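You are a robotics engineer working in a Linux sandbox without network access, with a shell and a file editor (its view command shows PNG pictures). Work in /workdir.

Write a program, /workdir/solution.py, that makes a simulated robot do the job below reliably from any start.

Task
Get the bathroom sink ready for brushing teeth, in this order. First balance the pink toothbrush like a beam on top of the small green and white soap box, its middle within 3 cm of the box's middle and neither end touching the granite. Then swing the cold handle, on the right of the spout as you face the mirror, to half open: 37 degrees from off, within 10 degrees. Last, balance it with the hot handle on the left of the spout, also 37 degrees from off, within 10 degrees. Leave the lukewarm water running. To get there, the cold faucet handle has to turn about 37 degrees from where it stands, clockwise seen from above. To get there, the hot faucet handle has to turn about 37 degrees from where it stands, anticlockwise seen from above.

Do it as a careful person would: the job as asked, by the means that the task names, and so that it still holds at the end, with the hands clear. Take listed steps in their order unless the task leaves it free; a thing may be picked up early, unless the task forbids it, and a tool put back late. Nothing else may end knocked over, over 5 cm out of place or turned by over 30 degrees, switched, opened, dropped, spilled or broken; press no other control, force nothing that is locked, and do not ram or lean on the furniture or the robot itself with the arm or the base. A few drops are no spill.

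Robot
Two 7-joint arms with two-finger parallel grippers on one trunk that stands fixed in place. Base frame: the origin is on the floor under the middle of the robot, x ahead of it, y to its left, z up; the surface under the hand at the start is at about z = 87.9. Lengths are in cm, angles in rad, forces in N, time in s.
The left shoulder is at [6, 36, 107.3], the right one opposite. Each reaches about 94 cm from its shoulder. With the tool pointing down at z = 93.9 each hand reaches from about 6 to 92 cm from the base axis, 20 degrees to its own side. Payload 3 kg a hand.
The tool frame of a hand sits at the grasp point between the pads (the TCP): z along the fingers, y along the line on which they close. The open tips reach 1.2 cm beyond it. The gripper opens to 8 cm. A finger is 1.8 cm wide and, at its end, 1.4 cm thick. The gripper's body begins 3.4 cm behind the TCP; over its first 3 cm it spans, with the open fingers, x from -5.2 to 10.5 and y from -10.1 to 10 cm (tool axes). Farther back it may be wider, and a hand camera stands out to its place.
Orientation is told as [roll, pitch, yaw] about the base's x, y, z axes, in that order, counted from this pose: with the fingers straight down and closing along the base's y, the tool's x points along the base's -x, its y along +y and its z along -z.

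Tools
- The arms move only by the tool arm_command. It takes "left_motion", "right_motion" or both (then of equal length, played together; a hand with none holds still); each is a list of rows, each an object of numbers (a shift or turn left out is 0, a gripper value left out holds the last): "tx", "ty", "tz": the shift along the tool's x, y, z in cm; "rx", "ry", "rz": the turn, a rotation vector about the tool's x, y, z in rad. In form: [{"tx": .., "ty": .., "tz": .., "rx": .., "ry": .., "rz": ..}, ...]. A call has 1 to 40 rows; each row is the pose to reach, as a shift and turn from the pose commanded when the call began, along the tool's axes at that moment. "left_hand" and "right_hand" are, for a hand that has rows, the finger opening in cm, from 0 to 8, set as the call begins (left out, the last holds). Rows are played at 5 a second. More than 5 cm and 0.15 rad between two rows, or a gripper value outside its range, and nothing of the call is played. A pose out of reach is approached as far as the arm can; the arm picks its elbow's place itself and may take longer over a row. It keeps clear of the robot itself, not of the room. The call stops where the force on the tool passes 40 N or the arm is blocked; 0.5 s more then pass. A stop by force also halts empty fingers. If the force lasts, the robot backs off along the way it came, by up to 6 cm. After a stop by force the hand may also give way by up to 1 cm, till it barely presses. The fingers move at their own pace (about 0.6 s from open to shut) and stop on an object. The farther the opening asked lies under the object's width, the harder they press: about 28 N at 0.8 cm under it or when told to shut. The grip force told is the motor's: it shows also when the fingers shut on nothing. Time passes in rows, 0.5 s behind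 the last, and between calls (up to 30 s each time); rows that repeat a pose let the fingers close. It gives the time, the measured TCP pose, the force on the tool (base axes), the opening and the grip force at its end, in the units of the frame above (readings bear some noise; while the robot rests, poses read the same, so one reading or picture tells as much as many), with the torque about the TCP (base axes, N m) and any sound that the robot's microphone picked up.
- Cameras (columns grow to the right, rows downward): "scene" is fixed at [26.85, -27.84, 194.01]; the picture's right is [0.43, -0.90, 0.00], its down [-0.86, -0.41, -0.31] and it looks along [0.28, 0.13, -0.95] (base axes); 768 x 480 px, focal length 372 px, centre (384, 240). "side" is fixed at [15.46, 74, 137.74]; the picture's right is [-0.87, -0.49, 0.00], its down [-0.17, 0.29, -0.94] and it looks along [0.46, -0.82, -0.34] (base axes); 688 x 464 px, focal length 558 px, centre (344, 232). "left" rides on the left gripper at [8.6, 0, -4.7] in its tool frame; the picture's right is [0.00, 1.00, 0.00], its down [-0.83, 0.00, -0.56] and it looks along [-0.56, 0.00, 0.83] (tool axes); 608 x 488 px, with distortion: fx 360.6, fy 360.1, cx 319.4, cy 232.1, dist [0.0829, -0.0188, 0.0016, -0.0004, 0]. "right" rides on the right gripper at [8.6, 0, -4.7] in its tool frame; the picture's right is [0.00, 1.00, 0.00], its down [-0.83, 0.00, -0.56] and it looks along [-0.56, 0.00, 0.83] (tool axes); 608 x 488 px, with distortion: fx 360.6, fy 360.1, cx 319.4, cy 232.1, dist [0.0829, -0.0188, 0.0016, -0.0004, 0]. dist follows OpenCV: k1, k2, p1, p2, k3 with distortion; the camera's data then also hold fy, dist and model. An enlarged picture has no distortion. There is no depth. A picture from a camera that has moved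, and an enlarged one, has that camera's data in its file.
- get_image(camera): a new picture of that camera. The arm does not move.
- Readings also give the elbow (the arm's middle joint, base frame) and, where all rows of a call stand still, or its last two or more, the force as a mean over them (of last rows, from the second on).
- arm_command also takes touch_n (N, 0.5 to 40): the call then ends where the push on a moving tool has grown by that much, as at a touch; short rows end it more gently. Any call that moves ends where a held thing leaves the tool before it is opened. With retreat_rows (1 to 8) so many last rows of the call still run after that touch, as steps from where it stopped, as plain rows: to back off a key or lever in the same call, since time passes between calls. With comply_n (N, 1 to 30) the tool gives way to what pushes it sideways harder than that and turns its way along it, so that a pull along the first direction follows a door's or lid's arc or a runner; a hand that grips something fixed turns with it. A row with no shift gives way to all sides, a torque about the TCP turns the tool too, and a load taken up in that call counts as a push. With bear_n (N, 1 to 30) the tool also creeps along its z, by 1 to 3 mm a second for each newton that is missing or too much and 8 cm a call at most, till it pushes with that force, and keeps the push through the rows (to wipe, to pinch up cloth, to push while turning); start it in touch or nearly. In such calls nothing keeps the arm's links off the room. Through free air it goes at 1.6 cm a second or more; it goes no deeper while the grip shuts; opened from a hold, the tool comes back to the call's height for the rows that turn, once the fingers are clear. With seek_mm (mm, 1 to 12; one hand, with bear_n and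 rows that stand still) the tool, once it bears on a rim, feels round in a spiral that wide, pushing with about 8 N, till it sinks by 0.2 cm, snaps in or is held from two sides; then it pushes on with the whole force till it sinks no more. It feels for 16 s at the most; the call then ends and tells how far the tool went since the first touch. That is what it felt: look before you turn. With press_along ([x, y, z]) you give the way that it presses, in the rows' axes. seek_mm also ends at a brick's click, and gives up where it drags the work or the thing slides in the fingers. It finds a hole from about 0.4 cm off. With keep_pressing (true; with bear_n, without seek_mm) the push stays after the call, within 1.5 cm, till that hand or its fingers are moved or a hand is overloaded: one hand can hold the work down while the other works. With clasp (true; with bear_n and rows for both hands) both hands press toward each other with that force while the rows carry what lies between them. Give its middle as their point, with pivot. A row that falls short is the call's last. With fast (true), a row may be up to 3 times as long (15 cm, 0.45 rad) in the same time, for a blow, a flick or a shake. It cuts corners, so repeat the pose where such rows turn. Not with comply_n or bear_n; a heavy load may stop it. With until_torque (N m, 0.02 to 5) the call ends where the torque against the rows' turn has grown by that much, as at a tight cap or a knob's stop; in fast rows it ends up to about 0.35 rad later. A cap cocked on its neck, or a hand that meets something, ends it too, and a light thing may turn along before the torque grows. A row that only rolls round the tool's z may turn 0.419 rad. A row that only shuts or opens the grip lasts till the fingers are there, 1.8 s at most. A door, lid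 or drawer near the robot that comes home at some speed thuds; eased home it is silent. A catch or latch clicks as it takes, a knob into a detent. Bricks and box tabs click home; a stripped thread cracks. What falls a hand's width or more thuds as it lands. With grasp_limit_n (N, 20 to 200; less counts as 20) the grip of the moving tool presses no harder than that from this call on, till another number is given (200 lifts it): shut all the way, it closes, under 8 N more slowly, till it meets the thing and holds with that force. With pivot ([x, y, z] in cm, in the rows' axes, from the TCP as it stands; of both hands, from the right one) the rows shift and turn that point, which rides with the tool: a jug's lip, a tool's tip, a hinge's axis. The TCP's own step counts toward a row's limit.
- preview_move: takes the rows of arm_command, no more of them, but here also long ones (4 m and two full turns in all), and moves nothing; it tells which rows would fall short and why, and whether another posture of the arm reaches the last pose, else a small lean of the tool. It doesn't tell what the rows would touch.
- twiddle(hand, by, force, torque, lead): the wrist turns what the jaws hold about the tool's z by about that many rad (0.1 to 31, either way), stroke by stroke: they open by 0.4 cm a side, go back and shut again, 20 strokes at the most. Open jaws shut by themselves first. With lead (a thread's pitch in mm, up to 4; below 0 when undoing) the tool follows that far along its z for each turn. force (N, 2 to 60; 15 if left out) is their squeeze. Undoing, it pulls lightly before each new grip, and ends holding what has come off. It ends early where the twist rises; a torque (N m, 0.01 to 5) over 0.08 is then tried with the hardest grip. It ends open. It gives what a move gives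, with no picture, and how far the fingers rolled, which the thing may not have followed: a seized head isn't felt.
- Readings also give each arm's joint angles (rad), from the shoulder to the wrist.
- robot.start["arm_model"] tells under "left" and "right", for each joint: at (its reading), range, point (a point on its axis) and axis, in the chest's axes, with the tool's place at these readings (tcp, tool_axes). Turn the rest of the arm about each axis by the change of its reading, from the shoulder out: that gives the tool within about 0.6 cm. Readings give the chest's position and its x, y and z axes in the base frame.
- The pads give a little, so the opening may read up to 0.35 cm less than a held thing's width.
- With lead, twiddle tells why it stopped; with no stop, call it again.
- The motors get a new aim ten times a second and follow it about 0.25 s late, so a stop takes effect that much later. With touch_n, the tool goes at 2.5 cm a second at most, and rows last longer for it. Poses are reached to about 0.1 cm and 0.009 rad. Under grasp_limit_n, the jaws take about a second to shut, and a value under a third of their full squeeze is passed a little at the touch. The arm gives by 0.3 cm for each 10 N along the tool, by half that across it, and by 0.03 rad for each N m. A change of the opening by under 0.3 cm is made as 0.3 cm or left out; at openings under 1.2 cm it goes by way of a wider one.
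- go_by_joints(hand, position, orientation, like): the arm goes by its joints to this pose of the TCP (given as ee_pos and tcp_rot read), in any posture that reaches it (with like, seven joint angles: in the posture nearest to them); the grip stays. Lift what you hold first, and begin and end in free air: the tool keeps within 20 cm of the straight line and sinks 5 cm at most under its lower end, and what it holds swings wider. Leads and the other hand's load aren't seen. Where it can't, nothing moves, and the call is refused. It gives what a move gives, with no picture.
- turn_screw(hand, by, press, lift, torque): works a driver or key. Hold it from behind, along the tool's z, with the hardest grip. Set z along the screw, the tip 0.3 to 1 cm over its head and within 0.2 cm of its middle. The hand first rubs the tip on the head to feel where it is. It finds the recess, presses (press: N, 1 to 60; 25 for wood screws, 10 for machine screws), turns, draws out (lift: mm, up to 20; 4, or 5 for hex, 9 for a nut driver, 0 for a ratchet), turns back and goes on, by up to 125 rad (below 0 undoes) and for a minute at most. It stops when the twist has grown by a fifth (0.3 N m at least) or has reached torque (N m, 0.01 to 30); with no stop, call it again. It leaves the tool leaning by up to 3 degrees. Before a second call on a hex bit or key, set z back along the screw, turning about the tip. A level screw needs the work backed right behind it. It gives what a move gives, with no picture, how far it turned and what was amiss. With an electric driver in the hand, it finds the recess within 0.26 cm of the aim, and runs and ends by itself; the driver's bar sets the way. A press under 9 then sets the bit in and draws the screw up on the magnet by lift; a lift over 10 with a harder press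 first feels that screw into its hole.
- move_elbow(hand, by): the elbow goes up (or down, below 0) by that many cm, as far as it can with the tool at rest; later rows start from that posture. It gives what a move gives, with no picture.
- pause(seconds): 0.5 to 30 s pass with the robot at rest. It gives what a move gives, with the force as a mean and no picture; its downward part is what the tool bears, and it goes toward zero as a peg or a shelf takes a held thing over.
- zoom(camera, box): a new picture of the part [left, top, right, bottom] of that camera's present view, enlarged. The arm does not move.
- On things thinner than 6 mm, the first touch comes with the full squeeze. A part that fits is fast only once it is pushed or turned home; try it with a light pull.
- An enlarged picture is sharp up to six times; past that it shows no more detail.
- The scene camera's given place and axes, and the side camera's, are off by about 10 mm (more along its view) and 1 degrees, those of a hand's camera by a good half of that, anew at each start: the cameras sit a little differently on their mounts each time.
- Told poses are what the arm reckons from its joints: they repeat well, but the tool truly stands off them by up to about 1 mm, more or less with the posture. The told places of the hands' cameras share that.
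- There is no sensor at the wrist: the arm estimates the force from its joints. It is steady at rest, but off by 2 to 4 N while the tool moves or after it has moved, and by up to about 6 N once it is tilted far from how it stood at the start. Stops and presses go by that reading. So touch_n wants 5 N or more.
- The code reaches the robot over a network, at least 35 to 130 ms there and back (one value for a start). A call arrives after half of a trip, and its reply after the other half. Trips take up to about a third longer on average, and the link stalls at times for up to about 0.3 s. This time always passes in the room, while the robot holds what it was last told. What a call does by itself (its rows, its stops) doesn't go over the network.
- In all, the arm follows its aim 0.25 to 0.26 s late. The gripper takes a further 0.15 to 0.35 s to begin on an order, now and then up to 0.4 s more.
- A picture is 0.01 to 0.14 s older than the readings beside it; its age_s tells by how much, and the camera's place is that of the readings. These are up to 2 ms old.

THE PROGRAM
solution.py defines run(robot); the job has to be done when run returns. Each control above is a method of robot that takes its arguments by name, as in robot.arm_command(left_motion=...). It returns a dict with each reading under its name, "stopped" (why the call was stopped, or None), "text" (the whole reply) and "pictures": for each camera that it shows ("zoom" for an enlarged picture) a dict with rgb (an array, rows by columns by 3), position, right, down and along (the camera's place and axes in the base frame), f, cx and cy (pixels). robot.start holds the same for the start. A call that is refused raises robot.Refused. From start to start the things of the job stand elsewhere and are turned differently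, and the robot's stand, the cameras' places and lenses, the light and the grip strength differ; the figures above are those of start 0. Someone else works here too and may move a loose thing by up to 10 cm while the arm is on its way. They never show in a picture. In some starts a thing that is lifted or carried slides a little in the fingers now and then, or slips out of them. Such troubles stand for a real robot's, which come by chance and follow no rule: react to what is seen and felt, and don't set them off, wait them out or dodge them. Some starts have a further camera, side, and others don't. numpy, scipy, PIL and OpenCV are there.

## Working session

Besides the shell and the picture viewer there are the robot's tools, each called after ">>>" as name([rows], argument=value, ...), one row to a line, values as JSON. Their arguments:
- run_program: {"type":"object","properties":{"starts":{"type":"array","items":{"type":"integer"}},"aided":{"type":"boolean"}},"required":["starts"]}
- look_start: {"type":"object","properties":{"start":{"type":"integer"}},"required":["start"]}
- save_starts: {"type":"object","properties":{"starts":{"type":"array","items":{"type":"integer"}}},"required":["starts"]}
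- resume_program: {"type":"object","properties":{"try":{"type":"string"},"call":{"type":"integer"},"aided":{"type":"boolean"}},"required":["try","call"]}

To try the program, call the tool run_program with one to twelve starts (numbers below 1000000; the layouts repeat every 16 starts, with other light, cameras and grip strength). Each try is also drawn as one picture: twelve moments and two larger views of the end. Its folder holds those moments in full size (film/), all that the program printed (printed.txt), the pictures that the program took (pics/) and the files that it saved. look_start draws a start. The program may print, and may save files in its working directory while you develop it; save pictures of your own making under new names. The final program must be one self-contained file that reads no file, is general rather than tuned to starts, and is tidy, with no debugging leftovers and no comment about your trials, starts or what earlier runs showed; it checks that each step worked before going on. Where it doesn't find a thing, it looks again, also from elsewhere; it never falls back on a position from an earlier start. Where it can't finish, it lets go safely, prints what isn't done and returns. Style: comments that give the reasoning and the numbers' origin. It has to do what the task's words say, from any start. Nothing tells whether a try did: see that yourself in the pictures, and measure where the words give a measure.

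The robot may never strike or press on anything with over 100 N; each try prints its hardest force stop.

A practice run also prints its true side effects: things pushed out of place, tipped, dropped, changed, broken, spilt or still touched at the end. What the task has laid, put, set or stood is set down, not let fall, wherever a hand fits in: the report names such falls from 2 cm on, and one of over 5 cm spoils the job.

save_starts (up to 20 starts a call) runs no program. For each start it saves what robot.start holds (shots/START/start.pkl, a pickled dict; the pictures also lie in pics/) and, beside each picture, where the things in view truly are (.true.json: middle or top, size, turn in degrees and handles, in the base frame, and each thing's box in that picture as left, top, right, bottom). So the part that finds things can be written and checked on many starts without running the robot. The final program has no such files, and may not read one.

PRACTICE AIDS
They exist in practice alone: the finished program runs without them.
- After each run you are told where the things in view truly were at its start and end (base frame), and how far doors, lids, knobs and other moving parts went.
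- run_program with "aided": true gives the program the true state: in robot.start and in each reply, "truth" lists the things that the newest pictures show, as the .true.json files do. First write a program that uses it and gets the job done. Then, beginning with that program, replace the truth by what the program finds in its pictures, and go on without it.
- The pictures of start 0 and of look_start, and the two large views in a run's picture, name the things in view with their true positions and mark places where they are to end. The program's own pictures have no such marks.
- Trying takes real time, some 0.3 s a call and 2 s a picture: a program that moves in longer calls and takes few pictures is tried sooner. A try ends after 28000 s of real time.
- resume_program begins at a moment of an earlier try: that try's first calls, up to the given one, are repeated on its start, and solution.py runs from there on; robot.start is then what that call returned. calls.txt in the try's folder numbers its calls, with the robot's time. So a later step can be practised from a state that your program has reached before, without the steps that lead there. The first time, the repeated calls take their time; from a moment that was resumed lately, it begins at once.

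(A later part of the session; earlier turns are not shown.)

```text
grip 1.2 45.1 [-1.3 -0.3  1. ]
1.2 ([40.4, -43.4, 93.6], -180.0, 0)
1.2 ([51.7, -46.8, 94.6], 163.0, 0)
([40.3, -43.4, 88.6], -180.0, 0) ([65.6, -51.2, 89.5], 171.0, 0)
fa 0.0 0.0
 q [0.229, 0.422, 0.408, 2.101, 0.749, -0.119, 1.227] [-1.9 -1.3  0.9]
 F [-0.8 -0.9  1.7]
fb 36.1 0.0
 q [-0.094, 0.262, 0.291, 2.121, -0.428, 0.363, 0.539] [-1.9 -1.6  0.5]
 F [ 0.6 -1.7  0.2]
fc 36.1 34.3

start 6: the program ran to its end; ended at 100 s after 70 calls; force stops 0; side effects: none; picture: runs/007_start6/film.png
truly, at the start (base frame, cm): pink toothbrush middle [33.1, -46.9, 88.6], turned 180.0 degrees; bar soap box middle [64.6, -41.7, 89.5], turned -60.0 degrees; cold faucet handle middle [67.7, 16.2, 94.4], turned to 0.0 degrees (shut 0.0, open 75.0); hot faucet handle middle [67.7, 29.0, 94.4], turned to 0.0 degrees (shut 0.0, open 75.0); lilac soap pump middle [68.4, -2.1, 104.4], slid to -0.0 (shut 0.0, open 1.3); blue soap pump middle [64.7, 7.1, 107.2], slid to -0.0 (shut 0.0, open 1.3); tall plastic cup middle [61.5, -12.6, 96.3], turned -125.0 degrees; sink drain lift rod middle [70.9, 22.6, 95.1], slid to -0.0 (shut 0.0, open 2.4); mini hair clip jaw middle [50.0, -14.0, 88.4], turned to -0.0 degrees (shut 0.0, open 55.0); mini hair clip middle [50.0, -14.4, 88.4], turned -170.0 degrees; lilac soap bottle middle [69.0, -2.6, 94.7], turned -130.0 degrees; mini hair clip middle [46.9, -9.4, 88.4], turned -110.0 degrees; mini hair clip jaw middle [46.5, -9.2, 88.4], turned to -0.0 degrees (shut 0.0, open 55.0); blue soap bottle middle [65.2, 6.5, 96.1], turned -145.0 degrees; bathroom spray middle [56.3, 55.0, 100.9], turned -30.0 degrees; orange washcloth middle [33.5, -17.3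, 89.0], its own corners [[42.5, -7.1, 88.2], [40.9, -6.8, 88.7], [40.9, -6.5, 89.3], [42.6, -8.7, 89.7]], 27% lying open
truly, at the end (base frame, cm): pink toothbrush middle [62.2, -42.1, 91.8], turned -171.0 degrees; bar soap box middle [64.6, -41.7, 89.5], turned -60.0 degrees; cold faucet handle middle [67.1, 16.5, 94.4], turned to 36.2 degrees (shut 0.0, open 75.0); hot faucet handle middle [67.0, 28.7, 94.4], turned to 37.0 degrees (shut 0.0, open 75.0); blue soap pump middle [64.7, 7.1, 107.2], slid to -0.0 (shut 0.0, open 1.3); sink drain lift rod middle [70.9, 22.6, 95.1], slid to -0.0 (shut 0.0, open 2.4); blue soap bottle middle [65.2, 6.5, 96.1], turned -145.0 degrees; bathroom spray middle [56.3, 55.0, 100.9], turned -30.0 degrees; lilac soap pump middle [68.4, -2.1, 104.4], slid to -0.0 (shut 0.0, open 1.3); orange washcloth middle [33.5, -17.3, 89.0], its own corners [[42.5, -7.1, 88.2], [40.9, -6.8, 88.7], [40.9, -6.5, 89.3], [42.6, -8.7, 89.7]], 27% lying open; glass spray middle [67.4, 60.0, 102.3], turned -20.0 degrees; lilac soap bottle middle [69.0, -2.6, 94.7], turned -130.0 degrees; wipes tub middle [45.8, 62.7, 98.4], turned -80.0 degrees; mini hair clip middle [50.0, -14.4, 88.4], turned -170.0 degrees; mini hair clip jaw middle [50.0, -14.0, 88.4], turned to -0.0 degrees (shut 0.0, open 55.0); tall plastic cup middle [61.5, -12.6, 96.3], turned -125.0 degrees
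truly, parts that move: cold faucet handle turns from 0 (shut) to 75 (open) degrees: 0 at the start, 0 to 36.2 on the way, 36.2 at the end; hot faucet handle turns from 0 (shut) to 75 (open) degrees: 0 at the start, 0 to 37 on the way, 37 at the end; lilac soap pump slides from 0 (shut) to 13 (open) mm: -0 at the start, -0 to -0 on the way, -0 at the end; blue soap pump slides from 0 (shut) to 13 (open) mm: -0 at the start, -0 to -0 on the way, -0 at the end; sink drain lift rod slides from 0 (shut) to 24 (open) mm: -0 at the start, -0 to -0 on the way, -0 at the end; mini hair clip jaw turns from 0 (shut) to 55 (open) degrees: -0 at the start, -0 to -0 on the way, -0 at the end; mini hair clip jaw turns from 0 (shut) to 55 (open) degrees: -0 at the start, -0 to -0 on the way, -0 at the end; wipes tub lid turns from 0 (shut) to 120 (open) degrees: -0 at the start, -0 to -0 on the way, -0 at the end
STOP None [ 31.71 -47.03  94.62] [ 31.6 -46.9  93.9]  -1.723, 1.248, 3.032, 1.443, 1.717, -1.332]
right_elbow: [10.4, -3.7, 105.12]
right hand out of reach, approached as far as the arm can: row 4 (row 4: joint 2, 4 at its end (1 is at the shoulder); short by 0.8 cm and 0.035 rad)
right joints allow a turn about the tool's z of: [3.316, -2.269]
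chest position: [0.0, -0.03, 107.3]
chest axes: [[1.0, 0.0, 0.0], [0.0, 1.0, 0.0001], [0.0, -0.0001, 1.0]]
grip 1.22 27.5 [ 1.  -0.5  0.5]
1.22 ([33.0, -46.8, 93.6], -180.0, 0)
1.22 ([50.3, -44.1, 94.6], -171.0, 2)
1.22 ([62.2, -42.2, 94.6], -171.0, 1)
F [ 1.3 -0.3 -0.9]
([62.2, -42.1, 91.8], -171.0, 0) ([64.6, -41.7, 89.5], -60.0, 0)
fa 0.0 0.0
 q [0.18, 0.307, 0.323, 2.124, 1.463, 0.044, 0.475] [-0.1  1.1  1.3]
 F [ 3.8 -2.2  2.2]
fb 36.2 0.0
 q [-0.094, 0.218, 0.14, 2.183, -0.143, 0.312, 0.161] [-0.5 -1.6  0.8]
 F [3.2 0.6 0. ]
fc 36.2 37.0

start 8: the program ran to its end; ended at 94 s after 70 calls; force stops 0; side effects: none; picture: runs/007_start8/film.png
truly, at the start (base frame, cm): pink toothbrush middle [38.8, -32.4, 88.6], turned 180.0 degrees; bar soap box middle [65.0, -37.1, 89.5], turned 36.0 degrees; cold faucet handle middle [67.7, 16.2, 94.4], turned to 0.0 degrees (shut 0.0, open 75.0); hot faucet handle middle [67.7, 29.0, 94.4], turned to 0.0 degrees (shut 0.0, open 75.0); lilac soap pump middle [68.4, -2.1, 104.4], slid to -0.0 (shut 0.0, open 1.3); tall plastic cup middle [61.5, -12.6, 96.3], turned -125.0 degrees; blue soap pump middle [64.7, 7.1, 107.2], slid to -0.0 (shut 0.0, open 1.3); glass spray trigger middle [66.2, 56.4, 111.5], turned to -0.0 degrees (shut 0.0, open 22.0); bathroom spray middle [56.3, 55.0, 100.9], turned -30.0 degrees; lilac soap bottle middle [69.0, -2.6, 94.7], turned -130.0 degrees; wipes tub lid middle [45.7, 62.7, 109.4], turned to -0.0 degrees (shut 0.0, open 120.0); blue soap bottle middle [65.2, 6.5, 96.1], turned -145.0 degrees; sink drain lift rod middle [70.9, 22.6, 95.1], slid to -0.0 (shut 0.0, open 2.4); wipes tub middle [45.8, 62.7, 98.4], turned -80.0 degrees; glass spray middle [67.4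, 60.0, 102.3], turned -20.0 degrees; orange washcloth middle [33.5, -17.3, 89.0], its own corners [[42.5, -7.1, 88.2], [40.9, -6.8, 88.7], [40.9, -6.5, 89.3], [42.6, -8.7, 89.7]], 27% lying open
truly, at the end (base frame, cm): pink toothbrush middle [33.4, -33.2, 88.6], turned 180.0 degrees; bar soap box middle [65.0, -37.1, 89.5], turned 36.0 degrees; cold faucet handle middle [67.1, 16.4, 94.4], turned to 33.7 degrees (shut 0.0, open 75.0); hot faucet handle middle [67.1, 28.7, 94.4], turned to 33.6 degrees (shut 0.0, open 75.0); blue soap pump middle [64.7, 7.1, 107.2], slid to -0.0 (shut 0.0, open 1.3); sink drain lift rod middle [70.9, 22.6, 95.1], slid to -0.0 (shut 0.0, open 2.4); blue soap bottle middle [65.2, 6.5, 96.1], turned -145.0 degrees; bathroom spray middle [56.3, 55.0, 100.9], turned -30.0 degrees; lilac soap pump middle [68.4, -2.1, 104.4], slid to -0.0 (shut 0.0, open 1.3); wipes tub lid middle [45.7, 62.7, 109.4], turned to -0.0 degrees (shut 0.0, open 120.0); glass spray middle [67.4, 60.0, 102.3], turned -20.0 degrees; orange washcloth middle [33.5, -17.3, 89.0], its own corners [[42.5, -7.1, 88.2], [40.9, -6.8, 88.7], [40.9, -6.5, 89.3], [42.6, -8.7, 89.7]], 27% lying open; lilac soap bottle middle [69.0, -2.6, 94.7], turned -130.0 degrees; wipes tub middle [45.8, 62.7, 98.4], turned -80.0 degrees; mini hair clip middle [50.0, -14.4, 88.4], turned -170.0 degrees; mini hair clip jaw middle [50.0, -14.0, 88.4], turned to -0.0 degrees (shut 0.0, open 55.0)
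truly, parts that move: cold faucet handle turns from 0 (shut) to 75 (open) degrees: 0 at the start, 0 to 33.7 on the way, 33.7 at the end; hot faucet handle turns from 0 (shut) to 75 (open) degrees: 0 at the start, 0 to 33.6 on the way, 33.6 at the end; lilac soap pump slides from 0 (shut) to 13 (open) mm: -0 at the start, -0 to -0 on the way, -0 at the end; blue soap pump slides from 0 (shut) to 13 (open) mm: -0 at the start, -0 to -0 on the way, -0 at the end; glass spray trigger turns from 0 (shut) to 22 (open) degrees: -0 at the start, -0 to -0 on the way, -0 at the end; wipes tub lid turns from 0 (shut) to 120 (open) degrees: -0 at the start, -0 to -0 on the way, -0 at the end; sink drain lift rod slides from 0 (shut) to 24 (open) mm: -0 at the start, -0 to -0 on the way, -0 at the end; pop-up stopper slides from 0 (shut) to 12 (open) mm: 0 at the start, 0 to 0 on the way, 0 at the end
STOP None [ 36.63 -32.46  93.52] [ 33.9 -33.2  91.9] [0.815, -0.864, -0.963, 3.033, -1.091, 0.778, 0.829]
right_elbow: [-3.4, -55.91, 131.4]
right hand out of reach, approached as far as the arm can: row 1 (row 1: the arm would meet the robot's body; short by 1.3 cm and 0.0 rad)
right joints allow a turn about the tool's z of: [1.222, -0.175]
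chest position: [0.01, -0.05, 107.29]
chest axes: [[1.0, 0.0, 0.0], [0.0, 1.0, 0.0003], [0.0, -0.0003, 1.0]]
STOP None [ 36.61 -32.47  93.42] [ 33.9  -33.2   89.45] les: [0.831, -0.878, -0.984, 3.032, -1.11, 0.796, 0.84]
right_elbow: [-3.4, -56.41, 130.99]
right hand out of reach, approached as far as the arm can: row 1 (row 1: the arm would meet the robot's body; short by 0.9 cm and 0.0 rad)
right joints allow a turn about the tool's z of: [1.222, 0.0]
chest position: [0.01, -0.0, 107.29]
chest axes: [[1.0, 0.0, 0.0], [0.0, 1.0, -0.0002], [0.0, 0.0002, 1.0]]
grip 0.0 27.9 [-2.5  1.7  1.1]
STOP None [ 36.6  -32.48  93.42] [ 33.9 -33.2  94.4] nt angles: [0.829, -0.878, -0.983, 3.032, -1.11, 0.796, 0.84]
right_elbow: [-3.4, -56.41, 130.99]
right hand out of reach, approached as far as the arm can: row 1 (row 1: the arm would meet the robot's body; short by 1.5 cm and 0.0 rad)
right joints allow a turn about the tool's z of: [1.222, 0.0]
chest position: [0.01, -0.02, 107.29]
chest axes: [[1.0, 0.0, 0.0], [0.0, 1.0, 0.0], [0.0, 0.0, 1.0]]
0.0 ([33.4, -33.2, 88.6], 180.0, 0)
0.0 ([33.4, -33.2, 88.6], 180.0, 0)
0.0 ([33.4, -33.2, 88.6], 180.0, 0)
F [-2.   1.1  0.9]
([33.4, -33.2, 88.6], 180.0, 0) ([65.0, -37.1, 89.5], 36.0, 0)
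fa 0.0 0.0
 q [0.141, 0.311, 0.363, 2.126, 1.442, 0.035, 0.489] [ 0.  -1.1  1.2]
 F [ 3.1 -1.1  1. ]
fb 33.7 0.0
 q [-0.152, 0.218, 0.194, 2.189, -0.176, 0.302, 0.185] [1.  0.5 1.2]
 F [ 2.5 -1.   2.4]
fc 33.7 33.6

start 10: the program ran to its end; ended at 92 s after 70 calls; force stops 0; side effects: none; picture: runs/007_start10/film.png
truly, at the start (base frame, cm): pink toothbrush middle [46.6, -42.4, 88.6], turned 180.0 degrees; bar soap box middle [66.0, -33.6, 89.5], turned 28.0 degrees; cold faucet handle middle [77.7, 16.2, 94.4], turned to 0.0 degrees (shut 0.0, open 75.0); hot faucet handle middle [77.7, 28.9, 94.4], turned to 0.0 degrees (shut 0.0, open 75.0); tall plastic cup middle [71.5, -12.6, 96.3], turned -125.0 degrees; bathroom spray trigger middle [64.4, 51.7, 108.7], turned to -0.0 degrees (shut 0.0, open 22.0); mini hair clip middle [60.0, -14.4, 88.4], turned -170.0 degrees; mini hair clip jaw middle [60.0, -14.0, 88.4], turned to -0.0 degrees (shut 0.0, open 55.0); lilac soap pump middle [78.4, -2.1, 104.4], slid to -0.0 (shut 0.0, open 1.3); mini hair clip middle [56.9, -9.4, 88.4], turned -110.0 degrees; mini hair clip jaw middle [56.5, -9.3, 88.4], turned to -0.0 degrees (shut 0.0, open 55.0); wipes tub lid middle [55.7, 62.7, 109.4], turned to -0.0 degrees (shut 0.0, open 120.0); orange washcloth middle [43.5, -17.3, 89.0], its own corners [[52.5, -7.1, 88.2], [50.9, -6.8, 88.7], [50.9, -6.5, 89.3], [52.6, -8.7, 89.7]], 27% lying open; lilac soap bottle middle [79.0, -2.6, 94.7], turned -130.0 degrees; blue soap pump middle [74.7, 7.1, 107.2], slid to -0.0 (shut 0.0, open 1.3); bathroom spray middle [66.3, 55.0, 100.9], turned -30.0 degrees
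truly, at the end (base frame, cm): pink toothbrush middle [63.7, -34.6, 91.8], turned -160.0 degrees; bar soap box middle [66.0, -33.6, 89.5], turned 28.0 degrees; cold faucet handle middle [77.0, 16.5, 94.4], turned to 36.6 degrees (shut 0.0, open 75.0); hot faucet handle middle [77.1, 28.7, 94.4], turned to 36.2 degrees (shut 0.0, open 75.0); blue soap pump middle [74.7, 7.1, 107.2], slid to -0.0 (shut 0.0, open 1.3); bathroom spray trigger middle [64.4, 51.7, 108.7], turned to -0.0 degrees (shut 0.0, open 22.0); sink drain lift rod middle [80.9, 22.6, 95.1], slid to -0.0 (shut 0.0, open 2.4); glass spray trigger middle [76.2, 56.4, 111.5], turned to -0.0 degrees (shut 0.0, open 22.0); blue soap bottle middle [75.2, 6.5, 96.1], turned -145.0 degrees; bathroom spray middle [66.3, 55.0, 100.9], turned -30.0 degrees; lilac soap pump middle [78.4, -2.1, 104.4], slid to -0.0 (shut 0.0, open 1.3); wipes tub lid middle [55.7, 62.7, 109.4], turned to -0.0 degrees (shut 0.0, open 120.0); glass spray middle [77.4, 60.0, 102.3], turned -20.0 degrees; lilac soap bottle middle [79.0, -2.6, 94.7], turned -130.0 degrees; wipes tub middle [55.8, 62.7, 98.4], turned -80.0 degrees; orange washcloth middle [43.5, -17.3, 89.0], its own corners [[52.5, -7.1, 88.2], [50.9, -6.8, 88.7], [50.9, -6.5, 89.3], [52.6, -8.7, 89.7]], 27% lying open
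truly, parts that move: cold faucet handle turns from 0 (shut) to 75 (open) degrees: 0 at the start, 0 to 36.6 on the way, 36.6 at the end; hot faucet handle turns from 0 (shut) to 75 (open) degrees: 0 at the start, 0 to 36.2 on the way, 36.2 at the end; bathroom spray trigger turns from 0 (shut) to 22 (open) degrees: -0 at the start, -0 to -0 on the way, -0 at the end; mini hair clip jaw turns from 0 (shut) to 55 (open) degrees: -0 at the start, -0 to -0 on the way, -0 at the end; lilac soap pump slides from 0 (shut) to 13 (open) mm: -0 at the start, -0 to -0 on the way, -0 at the end; mini hair clip jaw turns from 0 (shut) to 55 (open) degrees: -0 at the start, -0 to -0 on the way, -0 at the end; wipes tub lid turns from 0 (shut) to 120 (open) degrees: -0 at the start, -0 to -0 on the way, -0 at the end; blue soap pump slides from 0 (shut) to 13 (open) mm: -0 at the start, -0 to -0 on the way, -0 at the end
grip 1.2 31.0 [-5.4  0.   7.9]
1.2 ([46.5, -42.4, 93.6], 180.0, 0)
1.2 ([52.8, -39.6, 94.6], -160.0, 0)
1.2 ([63.7, -34.5, 94.5], -160.0, 0)
F [-0.9  0.6 -0.7]
([63.7, -34.6, 91.8], -160.0, 0) ([66.0, -33.6, 89.5], 28.0, 0)
fa 0.0 0.0
 q [0.108, 0.518, 0.305, 1.878, 0.843, 0.099, 0.974] [-0.1 -1.7 -2.1]
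 F [ 1.1 -1.9  0.6]
fb 36.6 0.0
 q [-0.175, 0.49, 0.234, 1.777, -0.251, 0.456, 0.211] [ 0.  -0.2 -1.7]
 F [ 0.4 -1.2 -1.1]
fc 36.6 36.2

start 11: the program ran to its end; ended at 98 s after 70 calls; force stops 0; side effects: none; picture: runs/007_start11/film.png
truly, at the start (base frame, cm): pink toothbrush middle [52.4, -32.9, 88.6], turned 180.0 degrees; bar soap box middle [70.4, -29.3, 89.5], turned 94.0 degrees; cold faucet handle middle [77.7, 16.2, 94.4], turned to 0.0 degrees (shut 0.0, open 75.0); hot faucet handle middle [77.7, 28.9, 94.4], turned to 0.0 degrees (shut 0.0, open 75.0); bathroom spray trigger middle [64.4, 51.7, 108.7], turned to -0.0 degrees (shut 0.0, open 22.0); lilac soap pump middle [78.4, -2.1, 104.4], slid to -0.0 (shut 0.0, open 1.3); tall plastic cup middle [71.5, -12.6, 96.3], turned -125.0 degrees; blue soap pump middle [74.7, 7.1, 107.2], slid to -0.0 (shut 0.0, open 1.3); bathroom spray middle [66.3, 55.0, 100.9], turned -30.0 degrees; lilac soap bottle middle [79.0, -2.6, 94.7], turned -130.0 degrees; glass spray trigger middle [76.2, 56.4, 111.5], turned to -0.0 degrees (shut 0.0, open 22.0); mini hair clip middle [60.0, -14.4, 88.4], turned -170.0 degrees; mini hair clip jaw middle [60.0, -14.0, 88.4], turned to -0.0 degrees (shut 0.0, open 55.0); wipes tub middle [55.8, 62.7, 98.4], turned -80.0 degrees; blue soap bottle middle [75.2, 6.5, 96.1], turned -145.0 degrees; sink drain lift rod middle [80.9, 22.6, 95.1], slid to -0.0 (shut 0.0, open 2.4)
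truly, at the end (base frame, cm): pink toothbrush middle [68.0, -29.8, 91.8], turned -168.0 degrees; bar soap box middle [70.4, -29.3, 89.5], turned 94.0 degrees; cold faucet handle middle [77.0, 16.5, 94.4], turned to 37.6 degrees (shut 0.0, open 75.0); hot faucet handle middle [77.1, 28.7, 94.4], turned to 36.4 degrees (shut 0.0, open 75.0); blue soap pump middle [74.7, 7.1, 107.2], slid to -0.0 (shut 0.0, open 1.3); sink drain lift rod middle [80.9, 22.6, 95.1], slid to -0.0 (shut 0.0, open 2.4); glass spray trigger middle [76.2, 56.4, 111.5], turned to -0.0 degrees (shut 0.0, open 22.0); blue soap bottle middle [75.2, 6.5, 96.1], turned -145.0 degrees; bathroom spray middle [66.3, 55.0, 100.9], turned -30.0 degrees; lilac soap pump middle [78.4, -2.1, 104.4], slid to -0.0 (shut 0.0, open 1.3); glass spray middle [77.4, 60.0, 102.3], turned -20.0 degrees; orange washcloth middle [43.5, -17.3, 89.0], its own corners [[52.5, -7.1, 88.2], [50.9, -6.8, 88.7], [50.9, -6.5, 89.3], [52.6, -8.7, 89.7]], 27% lying open; lilac soap bottle middle [79.0, -2.6, 94.7], turned -130.0 degrees
truly, parts that move: cold faucet handle turns from 0 (shut) to 75 (open) degrees: 0 at the start, 0 to 37.6 on the way, 37.6 at the end; hot faucet handle turns from 0 (shut) to 75 (open) degrees: 0 at the start, 0 to 36.4 on the way, 36.4 at the end; bathroom spray trigger turns from 0 (shut) to 22 (open) degrees: -0 at the start, -0 to -0 on the way, -0 at the end; lilac soap pump slides from 0 (shut) to 13 (open) mm: -0 at the start, -0 to -0 on the way, -0 at the end; blue soap pump slides from 0 (shut) to 13 (open) mm: -0 at the start, -0 to -0 on the way, -0 at the end; glass spray trigger turns from 0 (shut) to 22 (open) degrees: -0 at the start, -0 to -0 on the way, -0 at the end; mini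 hair clip jaw turns from 0 (shut) to 55 (open) degrees: -0 at the start, -0 to -0 on the way, -0 at the end; sink drain lift rod slides from 0 (shut) to 24 (open) mm: -0 at the start, -0 to -0 on the way, -0 at the end
grip 1.22 34.0 [ 0.5 -0.6  0.2]
1.22 ([52.4, -32.9, 93.6], 180.0, 0)
1.22 ([56.2, -32.2, 94.6], -169.0, 0)
1.22 ([68.0, -29.8, 94.6], -169.0, 0)
F [-1.1 -0.9 -0.2]
([68.0, -29.8, 91.8], -168.0, 0) ([70.4, -29.3, 89.5], 94.0, 0)
fa 0.0 0.0
 q [0.108, 0.518, 0.309, 1.88, 0.848, 0.096, 0.97] [-1.1  1.9  0.9]
 F [0.9 0.7 1.2]
fb 37.6 0.0
 q [-0.162, 0.489, 0.222, 1.777, -0.239, 0.461, 0.202] [-0.5  0.9  1.8]
 F [1.4 1.4 1.5]
fc 37.6 36.4

start 12: the program ran to its end; ended at 93 s after 69 calls; force stops 0; side effects: none; picture: runs/007_start12/film.png
truly, at the start (base frame, cm): pink toothbrush middle [54.0, -41.0, 88.6], turned -180.0 degrees; bar soap box middle [71.3, -37.9, 89.5], turned 166.0 degrees; cold faucet handle middle [72.7, 21.2, 94.4], turned to 0.0 degrees (shut 0.0, open 75.0); hot faucet handle middle [72.7, 34.0, 94.4], turned to 0.0 degrees (shut 0.0, open 75.0); tall plastic cup middle [66.5, -7.6, 96.3], turned -125.0 degrees; mini hair clip middle [55.0, -9.4, 88.4], turned -170.0 degrees; mini hair clip jaw middle [55.0, -9.0, 88.4], turned to -0.0 degrees (shut 0.0, open 55.0); mini hair clip middle [51.9, -4.4, 88.4], turned -110.0 degrees; mini hair clip jaw middle [51.5, -4.2, 88.4], turned to -0.0 degrees (shut 0.0, open 55.0); bathroom spray middle [61.2, 60.0, 100.9], turned -30.0 degrees; orange washcloth middle [38.5, -12.2, 89.0], its own corners [[47.5, -2.1, 88.2], [45.9, -1.8, 88.7], [45.9, -1.5, 89.3], [47.6, -3.7, 89.7]], 27% lying open; lilac soap pump middle [73.4, 2.9, 104.4], slid to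 -0.0 (shut 0.0, open 1.3); sink drain lift rod middle [75.9, 27.6, 95.1], slid to -0.0 (shut 0.0, open 2.4); blue soap pump middle [69.7, 12.1, 107.2], slid to -0.0 (shut 0.0, open 1.3); lilac soap bottle middle [74.0, 2.4, 94.7], turned -130.0 degrees; glass spray middle [72.4, 65.0, 102.3], turned -20.0 degrees
truly, at the end (base frame, cm): pink toothbrush middle [54.0, -41.1, 88.6], turned 180.0 degrees; bar soap box middle [71.3, -37.9, 89.5], turned 166.0 degrees; cold faucet handle middle [72.1, 21.5, 94.4], turned to 35.8 degrees (shut 0.0, open 75.0); hot faucet handle middle [72.1, 33.7, 94.4], turned to 35.4 degrees (shut 0.0, open 75.0); blue soap pump middle [69.7, 12.1, 107.2], slid to -0.0 (shut 0.0, open 1.3); sink drain lift rod middle [75.9, 27.6, 95.1], slid to -0.0 (shut 0.0, open 2.4); blue soap bottle middle [70.2, 11.5, 96.1], turned -145.0 degrees; bathroom spray middle [61.2, 60.0, 100.9], turned -30.0 degrees; lilac soap pump middle [73.4, 2.9, 104.4], slid to -0.0 (shut 0.0, open 1.3); glass spray middle [72.4, 65.0, 102.3], turned -20.0 degrees; orange washcloth middle [38.5, -12.2, 89.0], its own corners [[47.5, -2.1, 88.2], [45.9, -1.8, 88.7], [45.9, -1.5, 89.3], [47.6, -3.7, 89.7]], 27% lying open; lilac soap bottle middle [74.0, 2.4, 94.7], turned -130.0 degrees; mini hair clip middle [55.0, -9.4, 88.4], turned -170.0 degrees; mini hair clip jaw middle [55.0, -9.0, 88.4], turned to -0.0 degrees (shut 0.0, open 55.0); paper towel roll middle [58.4, -56.4, 102.3], turned -180.0 degrees
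truly, parts that move: cold faucet handle turns from 0 (shut) to 75 (open) degrees: 0 at the start, 0 to 35.8 on the way, 35.8 at the end; hot faucet handle turns from 0 (shut) to 75 (open) degrees: 0 at the start, 0 to 35.4 on the way, 35.4 at the end; mini hair clip jaw turns from 0 (shut) to 55 (open) degrees: -0 at the start, -0 to -0 on the way, -0 at the end; mini hair clip jaw turns from 0 (shut) to 55 (open) degrees: -0 at the start, -0 to -0 on the way, -0 at the end; lilac soap pump slides from 0 (shut) to 13 (open) mm: -0 at the start, -0 to -0 on the way, -0 at the end; sink drain lift rod slides from 0 (shut) to 24 (open) mm: -0 at the start, -0 to -0 on the way, -0 at the end; blue soap pump slides from 0 (shut) to 13 (open) mm: -0 at the start, -0 to -0 on the way, -0 at the end; mini hair clip jaw turns from 0 (shut) to 55 (open) degrees: -0 at the start, -0 to -0 on the way, -0 at the end
grip 1.22 29.7 [-0.7  1.6 -1.3]
1.22 ([54.0, -41.1, 93.6], -180.0, 0)
1.22 ([57.0, -40.5, 94.6], -170.0, 0)
([54.0, -41.1, 88.6], 180.0, 0) ([71.3, -37.9, 89.5], 166.0, 0)
fa 0.0 0.0
 q [0.073, 0.367, 0.298, 2.049, 1.251, 0.133, 0.578] [2.7 1.7 0.5]
 F [3.9 0.2 2.8]
fb 35.8 0.0
 q [-0.178, 0.346, 0.154, 1.998, -0.087, 0.367, 0.028] [2.9 0.7 0.9]
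 F [ 3.7 -0.2  3.3]
fc 35.8 35.4

start 13: the program ran to its end; ended at 93 s after 70 calls; force stops 0; side effects: none; picture: runs/007_start13/film.png
truly, at the start (base frame, cm): pink toothbrush middle [48.0, -35.9, 88.6], turned -180.0 degrees; bar soap box middle [62.5, -19.5, 89.5], turned -77.0 degrees; cold faucet handle middle [67.7, 26.2, 94.4], turned to 0.0 degrees (shut 0.0, open 75.0); hot faucet handle middle [67.7, 39.0, 94.4], turned to 0.0 degrees (shut 0.0, open 75.0); tall plastic cup middle [61.5, -2.6, 96.3], turned -125.0 degrees; lilac soap pump middle [68.4, 7.9, 104.4], slid to -0.0 (shut 0.0, open 1.3); mini hair clip jaw middle [50.0, -4.0, 88.4], turned to -0.0 degrees (shut 0.0, open 55.0); mini hair clip middle [50.0, -4.4, 88.4], turned -170.0 degrees; mini hair clip middle [46.9, 0.6, 88.4], turned -110.0 degrees; mini hair clip jaw middle [46.5, 0.8, 88.4], turned to -0.0 degrees (shut 0.0, open 55.0); blue soap pump middle [64.7, 17.1, 107.2], slid to -0.0 (shut 0.0, open 1.3); orange washcloth middle [33.5, -7.2, 89.0], its own corners [[42.5, 2.9, 88.2], [40.9, 3.2, 88.7], [40.9, 3.5, 89.3], [42.6, 1.3, 89.7]], 27% lying open; lilac soap bottle middle [69.0, 7.4, 94.7], turned -130.0 degrees; blue soap bottle middle [65.2, 16.5, 96.1], turned -145.0 degrees; sink drain lift rod middle [70.9, 32.6, 95.1], slid to -0.0 (shut 0.0, open 2.4); bathroom spray middle [56.2, 65.0, 100.9], turned -30.0 degrees
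truly, at the end (base frame, cm): pink toothbrush middle [60.7, -21.2, 91.8], turned -160.0 degrees; bar soap box middle [62.5, -19.5, 89.5], turned -77.0 degrees; cold faucet handle middle [67.0, 26.5, 94.4], turned to 37.5 degrees (shut 0.0, open 75.0); hot faucet handle middle [67.0, 38.7, 94.4], turned to 36.6 degrees (shut 0.0, open 75.0); blue soap pump middle [64.7, 17.1, 107.2], slid to -0.0 (shut 0.0, open 1.3); sink drain lift rod middle [70.9, 32.6, 95.1], slid to -0.0 (shut 0.0, open 2.4); blue soap bottle middle [65.2, 16.5, 96.1], turned -145.0 degrees; bathroom spray middle [56.2, 65.0, 100.9], turned -30.0 degrees; lilac soap pump middle [68.4, 7.9, 104.4], slid to -0.0 (shut 0.0, open 1.3); glass spray middle [67.4, 70.0, 102.3], turned -20.0 degrees; orange washcloth middle [33.5, -7.2, 89.0], its own corners [[42.5, 2.9, 88.2], [40.9, 3.2, 88.7], [40.9, 3.5, 89.3], [42.6, 1.3, 89.7]], 27% lying open; lilac soap bottle middle [69.0, 7.4, 94.7], turned -130.0 degrees; wipes tub middle [45.8, 72.7, 98.4], turned -80.0 degrees; mini hair clip middle [50.0, -4.4, 88.4], turned -170.0 degrees; mini hair clip jaw middle [50.0, -4.0, 88.4], turned to -0.0 degrees (shut 0.0, open 55.0); tall plastic cup middle [61.5, -2.6, 96.3], turned -125.0 degrees
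truly, parts that move: cold faucet handle turns from 0 (shut) to 75 (open) degrees: 0 at the start, 0 to 37.5 on the way, 37.5 at the end; hot faucet handle turns from 0 (shut) to 75 (open) degrees: 0 at the start, 0 to 36.6 on the way, 36.6 at the end; lilac soap pump slides from 0 (shut) to 13 (open) mm: -0 at the start, -0 to -0 on the way, -0 at the end; mini hair clip jaw turns from 0 (shut) to 55 (open) degrees: -0 at the start, -0 to -0 on the way, -0 at the end; mini hair clip jaw turns from 0 (shut) to 55 (open) degrees: -0 at the start, -0 to -0 on the way, -0 at the end; blue soap pump slides from 0 (shut) to 13 (open) mm: -0 at the start, -0 to -0 on the way, -0 at the end; sink drain lift rod slides from 0 (shut) to 24 (open) mm: -0 at the start, -0 to -0 on the way, -0 at the end; mini hair clip jaw turns from 0 (shut) to 55 (open) degrees: -0 at the start, -0 to -0 on the way, -0 at the end
grip 1.2 42.5 [0.9 0.9 1.2]
1.2 ([48.0, -35.9, 93.6], -180.0, 0)
1.2 ([52.9, -30.3, 94.6], -160.0, 0)
1.2 ([60.6, -21.2, 94.6], -160.0, 0)
F [-1.  -0.4  0.7]
([60.7, -21.2, 91.8], -160.0, 0) ([62.5, -19.5, 89.5], -77.0, 0)
fa 0.0 0.0
 q [0.119, 0.211, 0.171, 2.225, 1.477, 0.229, 0.342] [-1.7  0.8  0. ]
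 F [1.1 0.3 2.8]
fb 37.5 0.0
 q [-0.119, 0.223, 0.014, 2.171, 0.14, 0.318, -0.232] [0.2 1.5 0.1]
 F [0.9 0.9 0.6]
fc 37.5 36.6

start 14: the program ran to its end; ended at 97 s after 70 calls; force stops 0; side effects: none; picture: runs/007_start14/film.png
truly, at the start (base frame, cm): pink toothbrush middle [48.9, -64.3, 88.6], turned 180.0 degrees; bar soap box middle [63.5, -57.5, 89.5], turned 30.0 degrees; cold faucet handle middle [67.7, -3.8, 94.4], turned to 0.0 degrees (shut 0.0, open 75.0); hot faucet handle middle [67.7, 9.0, 94.4], turned to 0.0 degrees (shut 0.0, open 75.0); orange washcloth middle [33.5, -37.3, 89.0], its own corners [[42.5, -27.1, 88.2], [40.9, -26.8, 88.7], [40.9, -26.5, 89.3], [42.6, -28.7, 89.7]], 27% lying open; mini hair clip jaw middle [46.5, -29.2, 88.4], turned to -0.0 degrees (shut 0.0, open 55.0); mini hair clip middle [46.8, -29.4, 88.4], turned -110.0 degrees; mini hair clip jaw middle [49.9, -34.0, 88.4], turned to -0.0 degrees (shut 0.0, open 55.0); mini hair clip middle [50.0, -34.4, 88.4], turned -170.0 degrees; tall plastic cup middle [61.5, -32.6, 96.3], turned -125.0 degrees; lilac soap pump middle [68.4, -22.1, 104.4], slid to -0.0 (shut 0.0, open 1.3); blue soap pump middle [64.7, -12.9, 107.2], slid to -0.0 (shut 0.0, open 1.3); bathroom spray trigger middle [54.4, 31.8, 108.7], turned to -0.0 degrees (shut 0.0, open 22.0); lilac soap bottle middle [69.0, -22.6, 94.7], turned -130.0 degrees; blue soap bottle middle [65.2, -13.5, 96.1], turned -145.0 degrees; wipes tub lid middle [45.7, 42.7, 109.4], turned to -0.0 degrees (shut 0.0, open 120.0)
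truly, at the end (base frame, cm): pink toothbrush middle [61.2, -58.5, 91.8], turned -160.0 degrees; bar soap box middle [63.5, -57.5, 89.5], turned 30.0 degrees; cold faucet handle middle [67.0, -3.5, 94.4], turned to 37.4 degrees (shut 0.0, open 75.0); hot faucet handle middle [67.0, 8.7, 94.4], turned to 36.5 degrees (shut 0.0, open 75.0); blue soap pump middle [64.7, -12.9, 107.2], slid to -0.0 (shut 0.0, open 1.3); bathroom spray trigger middle [54.4, 31.8, 108.7], turned to -0.0 degrees (shut 0.0, open 22.0); sink drain lift rod middle [70.9, 2.6, 95.1], slid to -0.0 (shut 0.0, open 2.4); glass spray trigger middle [66.1, 36.4, 111.5], turned to -0.0 degrees (shut 0.0, open 22.0); blue soap bottle middle [65.2, -13.5, 96.1], turned -145.0 degrees; bathroom spray middle [56.3, 35.0, 100.9], turned -30.0 degrees; lilac soap pump middle [68.4, -22.1, 104.4], slid to -0.0 (shut 0.0, open 1.3); wipes tub lid middle [45.7, 42.7, 109.4], turned to -0.0 degrees (shut 0.0, open 120.0); orange washcloth middle [33.5, -37.3, 89.0], its own corners [[42.5, -27.1, 88.2], [40.9, -26.8, 88.7], [40.9, -26.5, 89.3], [42.6, -28.7, 89.7]], 27% lying open; glass spray middle [67.4, 40.0, 102.3], turned -20.0 degrees; lilac soap bottle middle [69.0, -22.6, 94.7], turned -130.0 degrees; wipes tub middle [45.8, 42.7, 98.4], turned -80.0 degrees
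truly, parts that move: cold faucet handle turns from 0 (shut) to 75 (open) degrees: 0 at the start, 0 to 37.4 on the way, 37.4 at the end; hot faucet handle turns from 0 (shut) to 75 (open) degrees: 0 at the start, 0 to 36.5 on the way, 36.5 at the end; mini hair clip jaw turns from 0 (shut) to 55 (open) degrees: -0 at the start, -0 to -0 on the way, -0 at the end; mini hair clip jaw turns from 0 (shut) to 55 (open) degrees: -0 at the start, -0 to -0 on the way, -0 at the end; lilac soap pump slides from 0 (shut) to 13 (open) mm: -0 at the start, -0 to -0 on the way, -0 at the end; blue soap pump slides from 0 (shut) to 13 (open) mm: -0 at the start, -0 to -0 on the way, -0 at the end; bathroom spray trigger turns from 0 (shut) to 22 (open) degrees: -0 at the start, -0 to -0 on the way, -0 at the end; wipes tub lid turns from 0 (shut) to 120 (open) degrees: -0 at the start, -0 to -0 on the way, -0 at the end
grip 1.2 42.6 [-1.1 -0.3  1.6]
1.2 ([48.9, -64.2, 93.6], 180.0, 0)
1.2 ([50.4, -63.7, 94.7], -160.0, 0)
1.2 ([61.2, -58.5, 94.6], -160.0, 0)
F [-1.5  0.4  0.1]
([61.2, -58.5, 91.8], -160.0, 0) ([63.5, -57.5, 89.5], 30.0, 0)
fa 0.0 0.0
 q [-1.585, -0.86, 2.124, 1.791, 1.646, 0.456, 1.038] [-2.4 -1.5 -2.2]
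 F [-1.4 -2.6 -0.7]
fb 37.4 0.0
 q [-1.861, -0.546, 2.185, 1.988, 0.564, 0.466, 0.028] [-1.  -0.9 -0.5]
 F [ 0.7  0.7 -1.4]
fc 37.4 36.5
```

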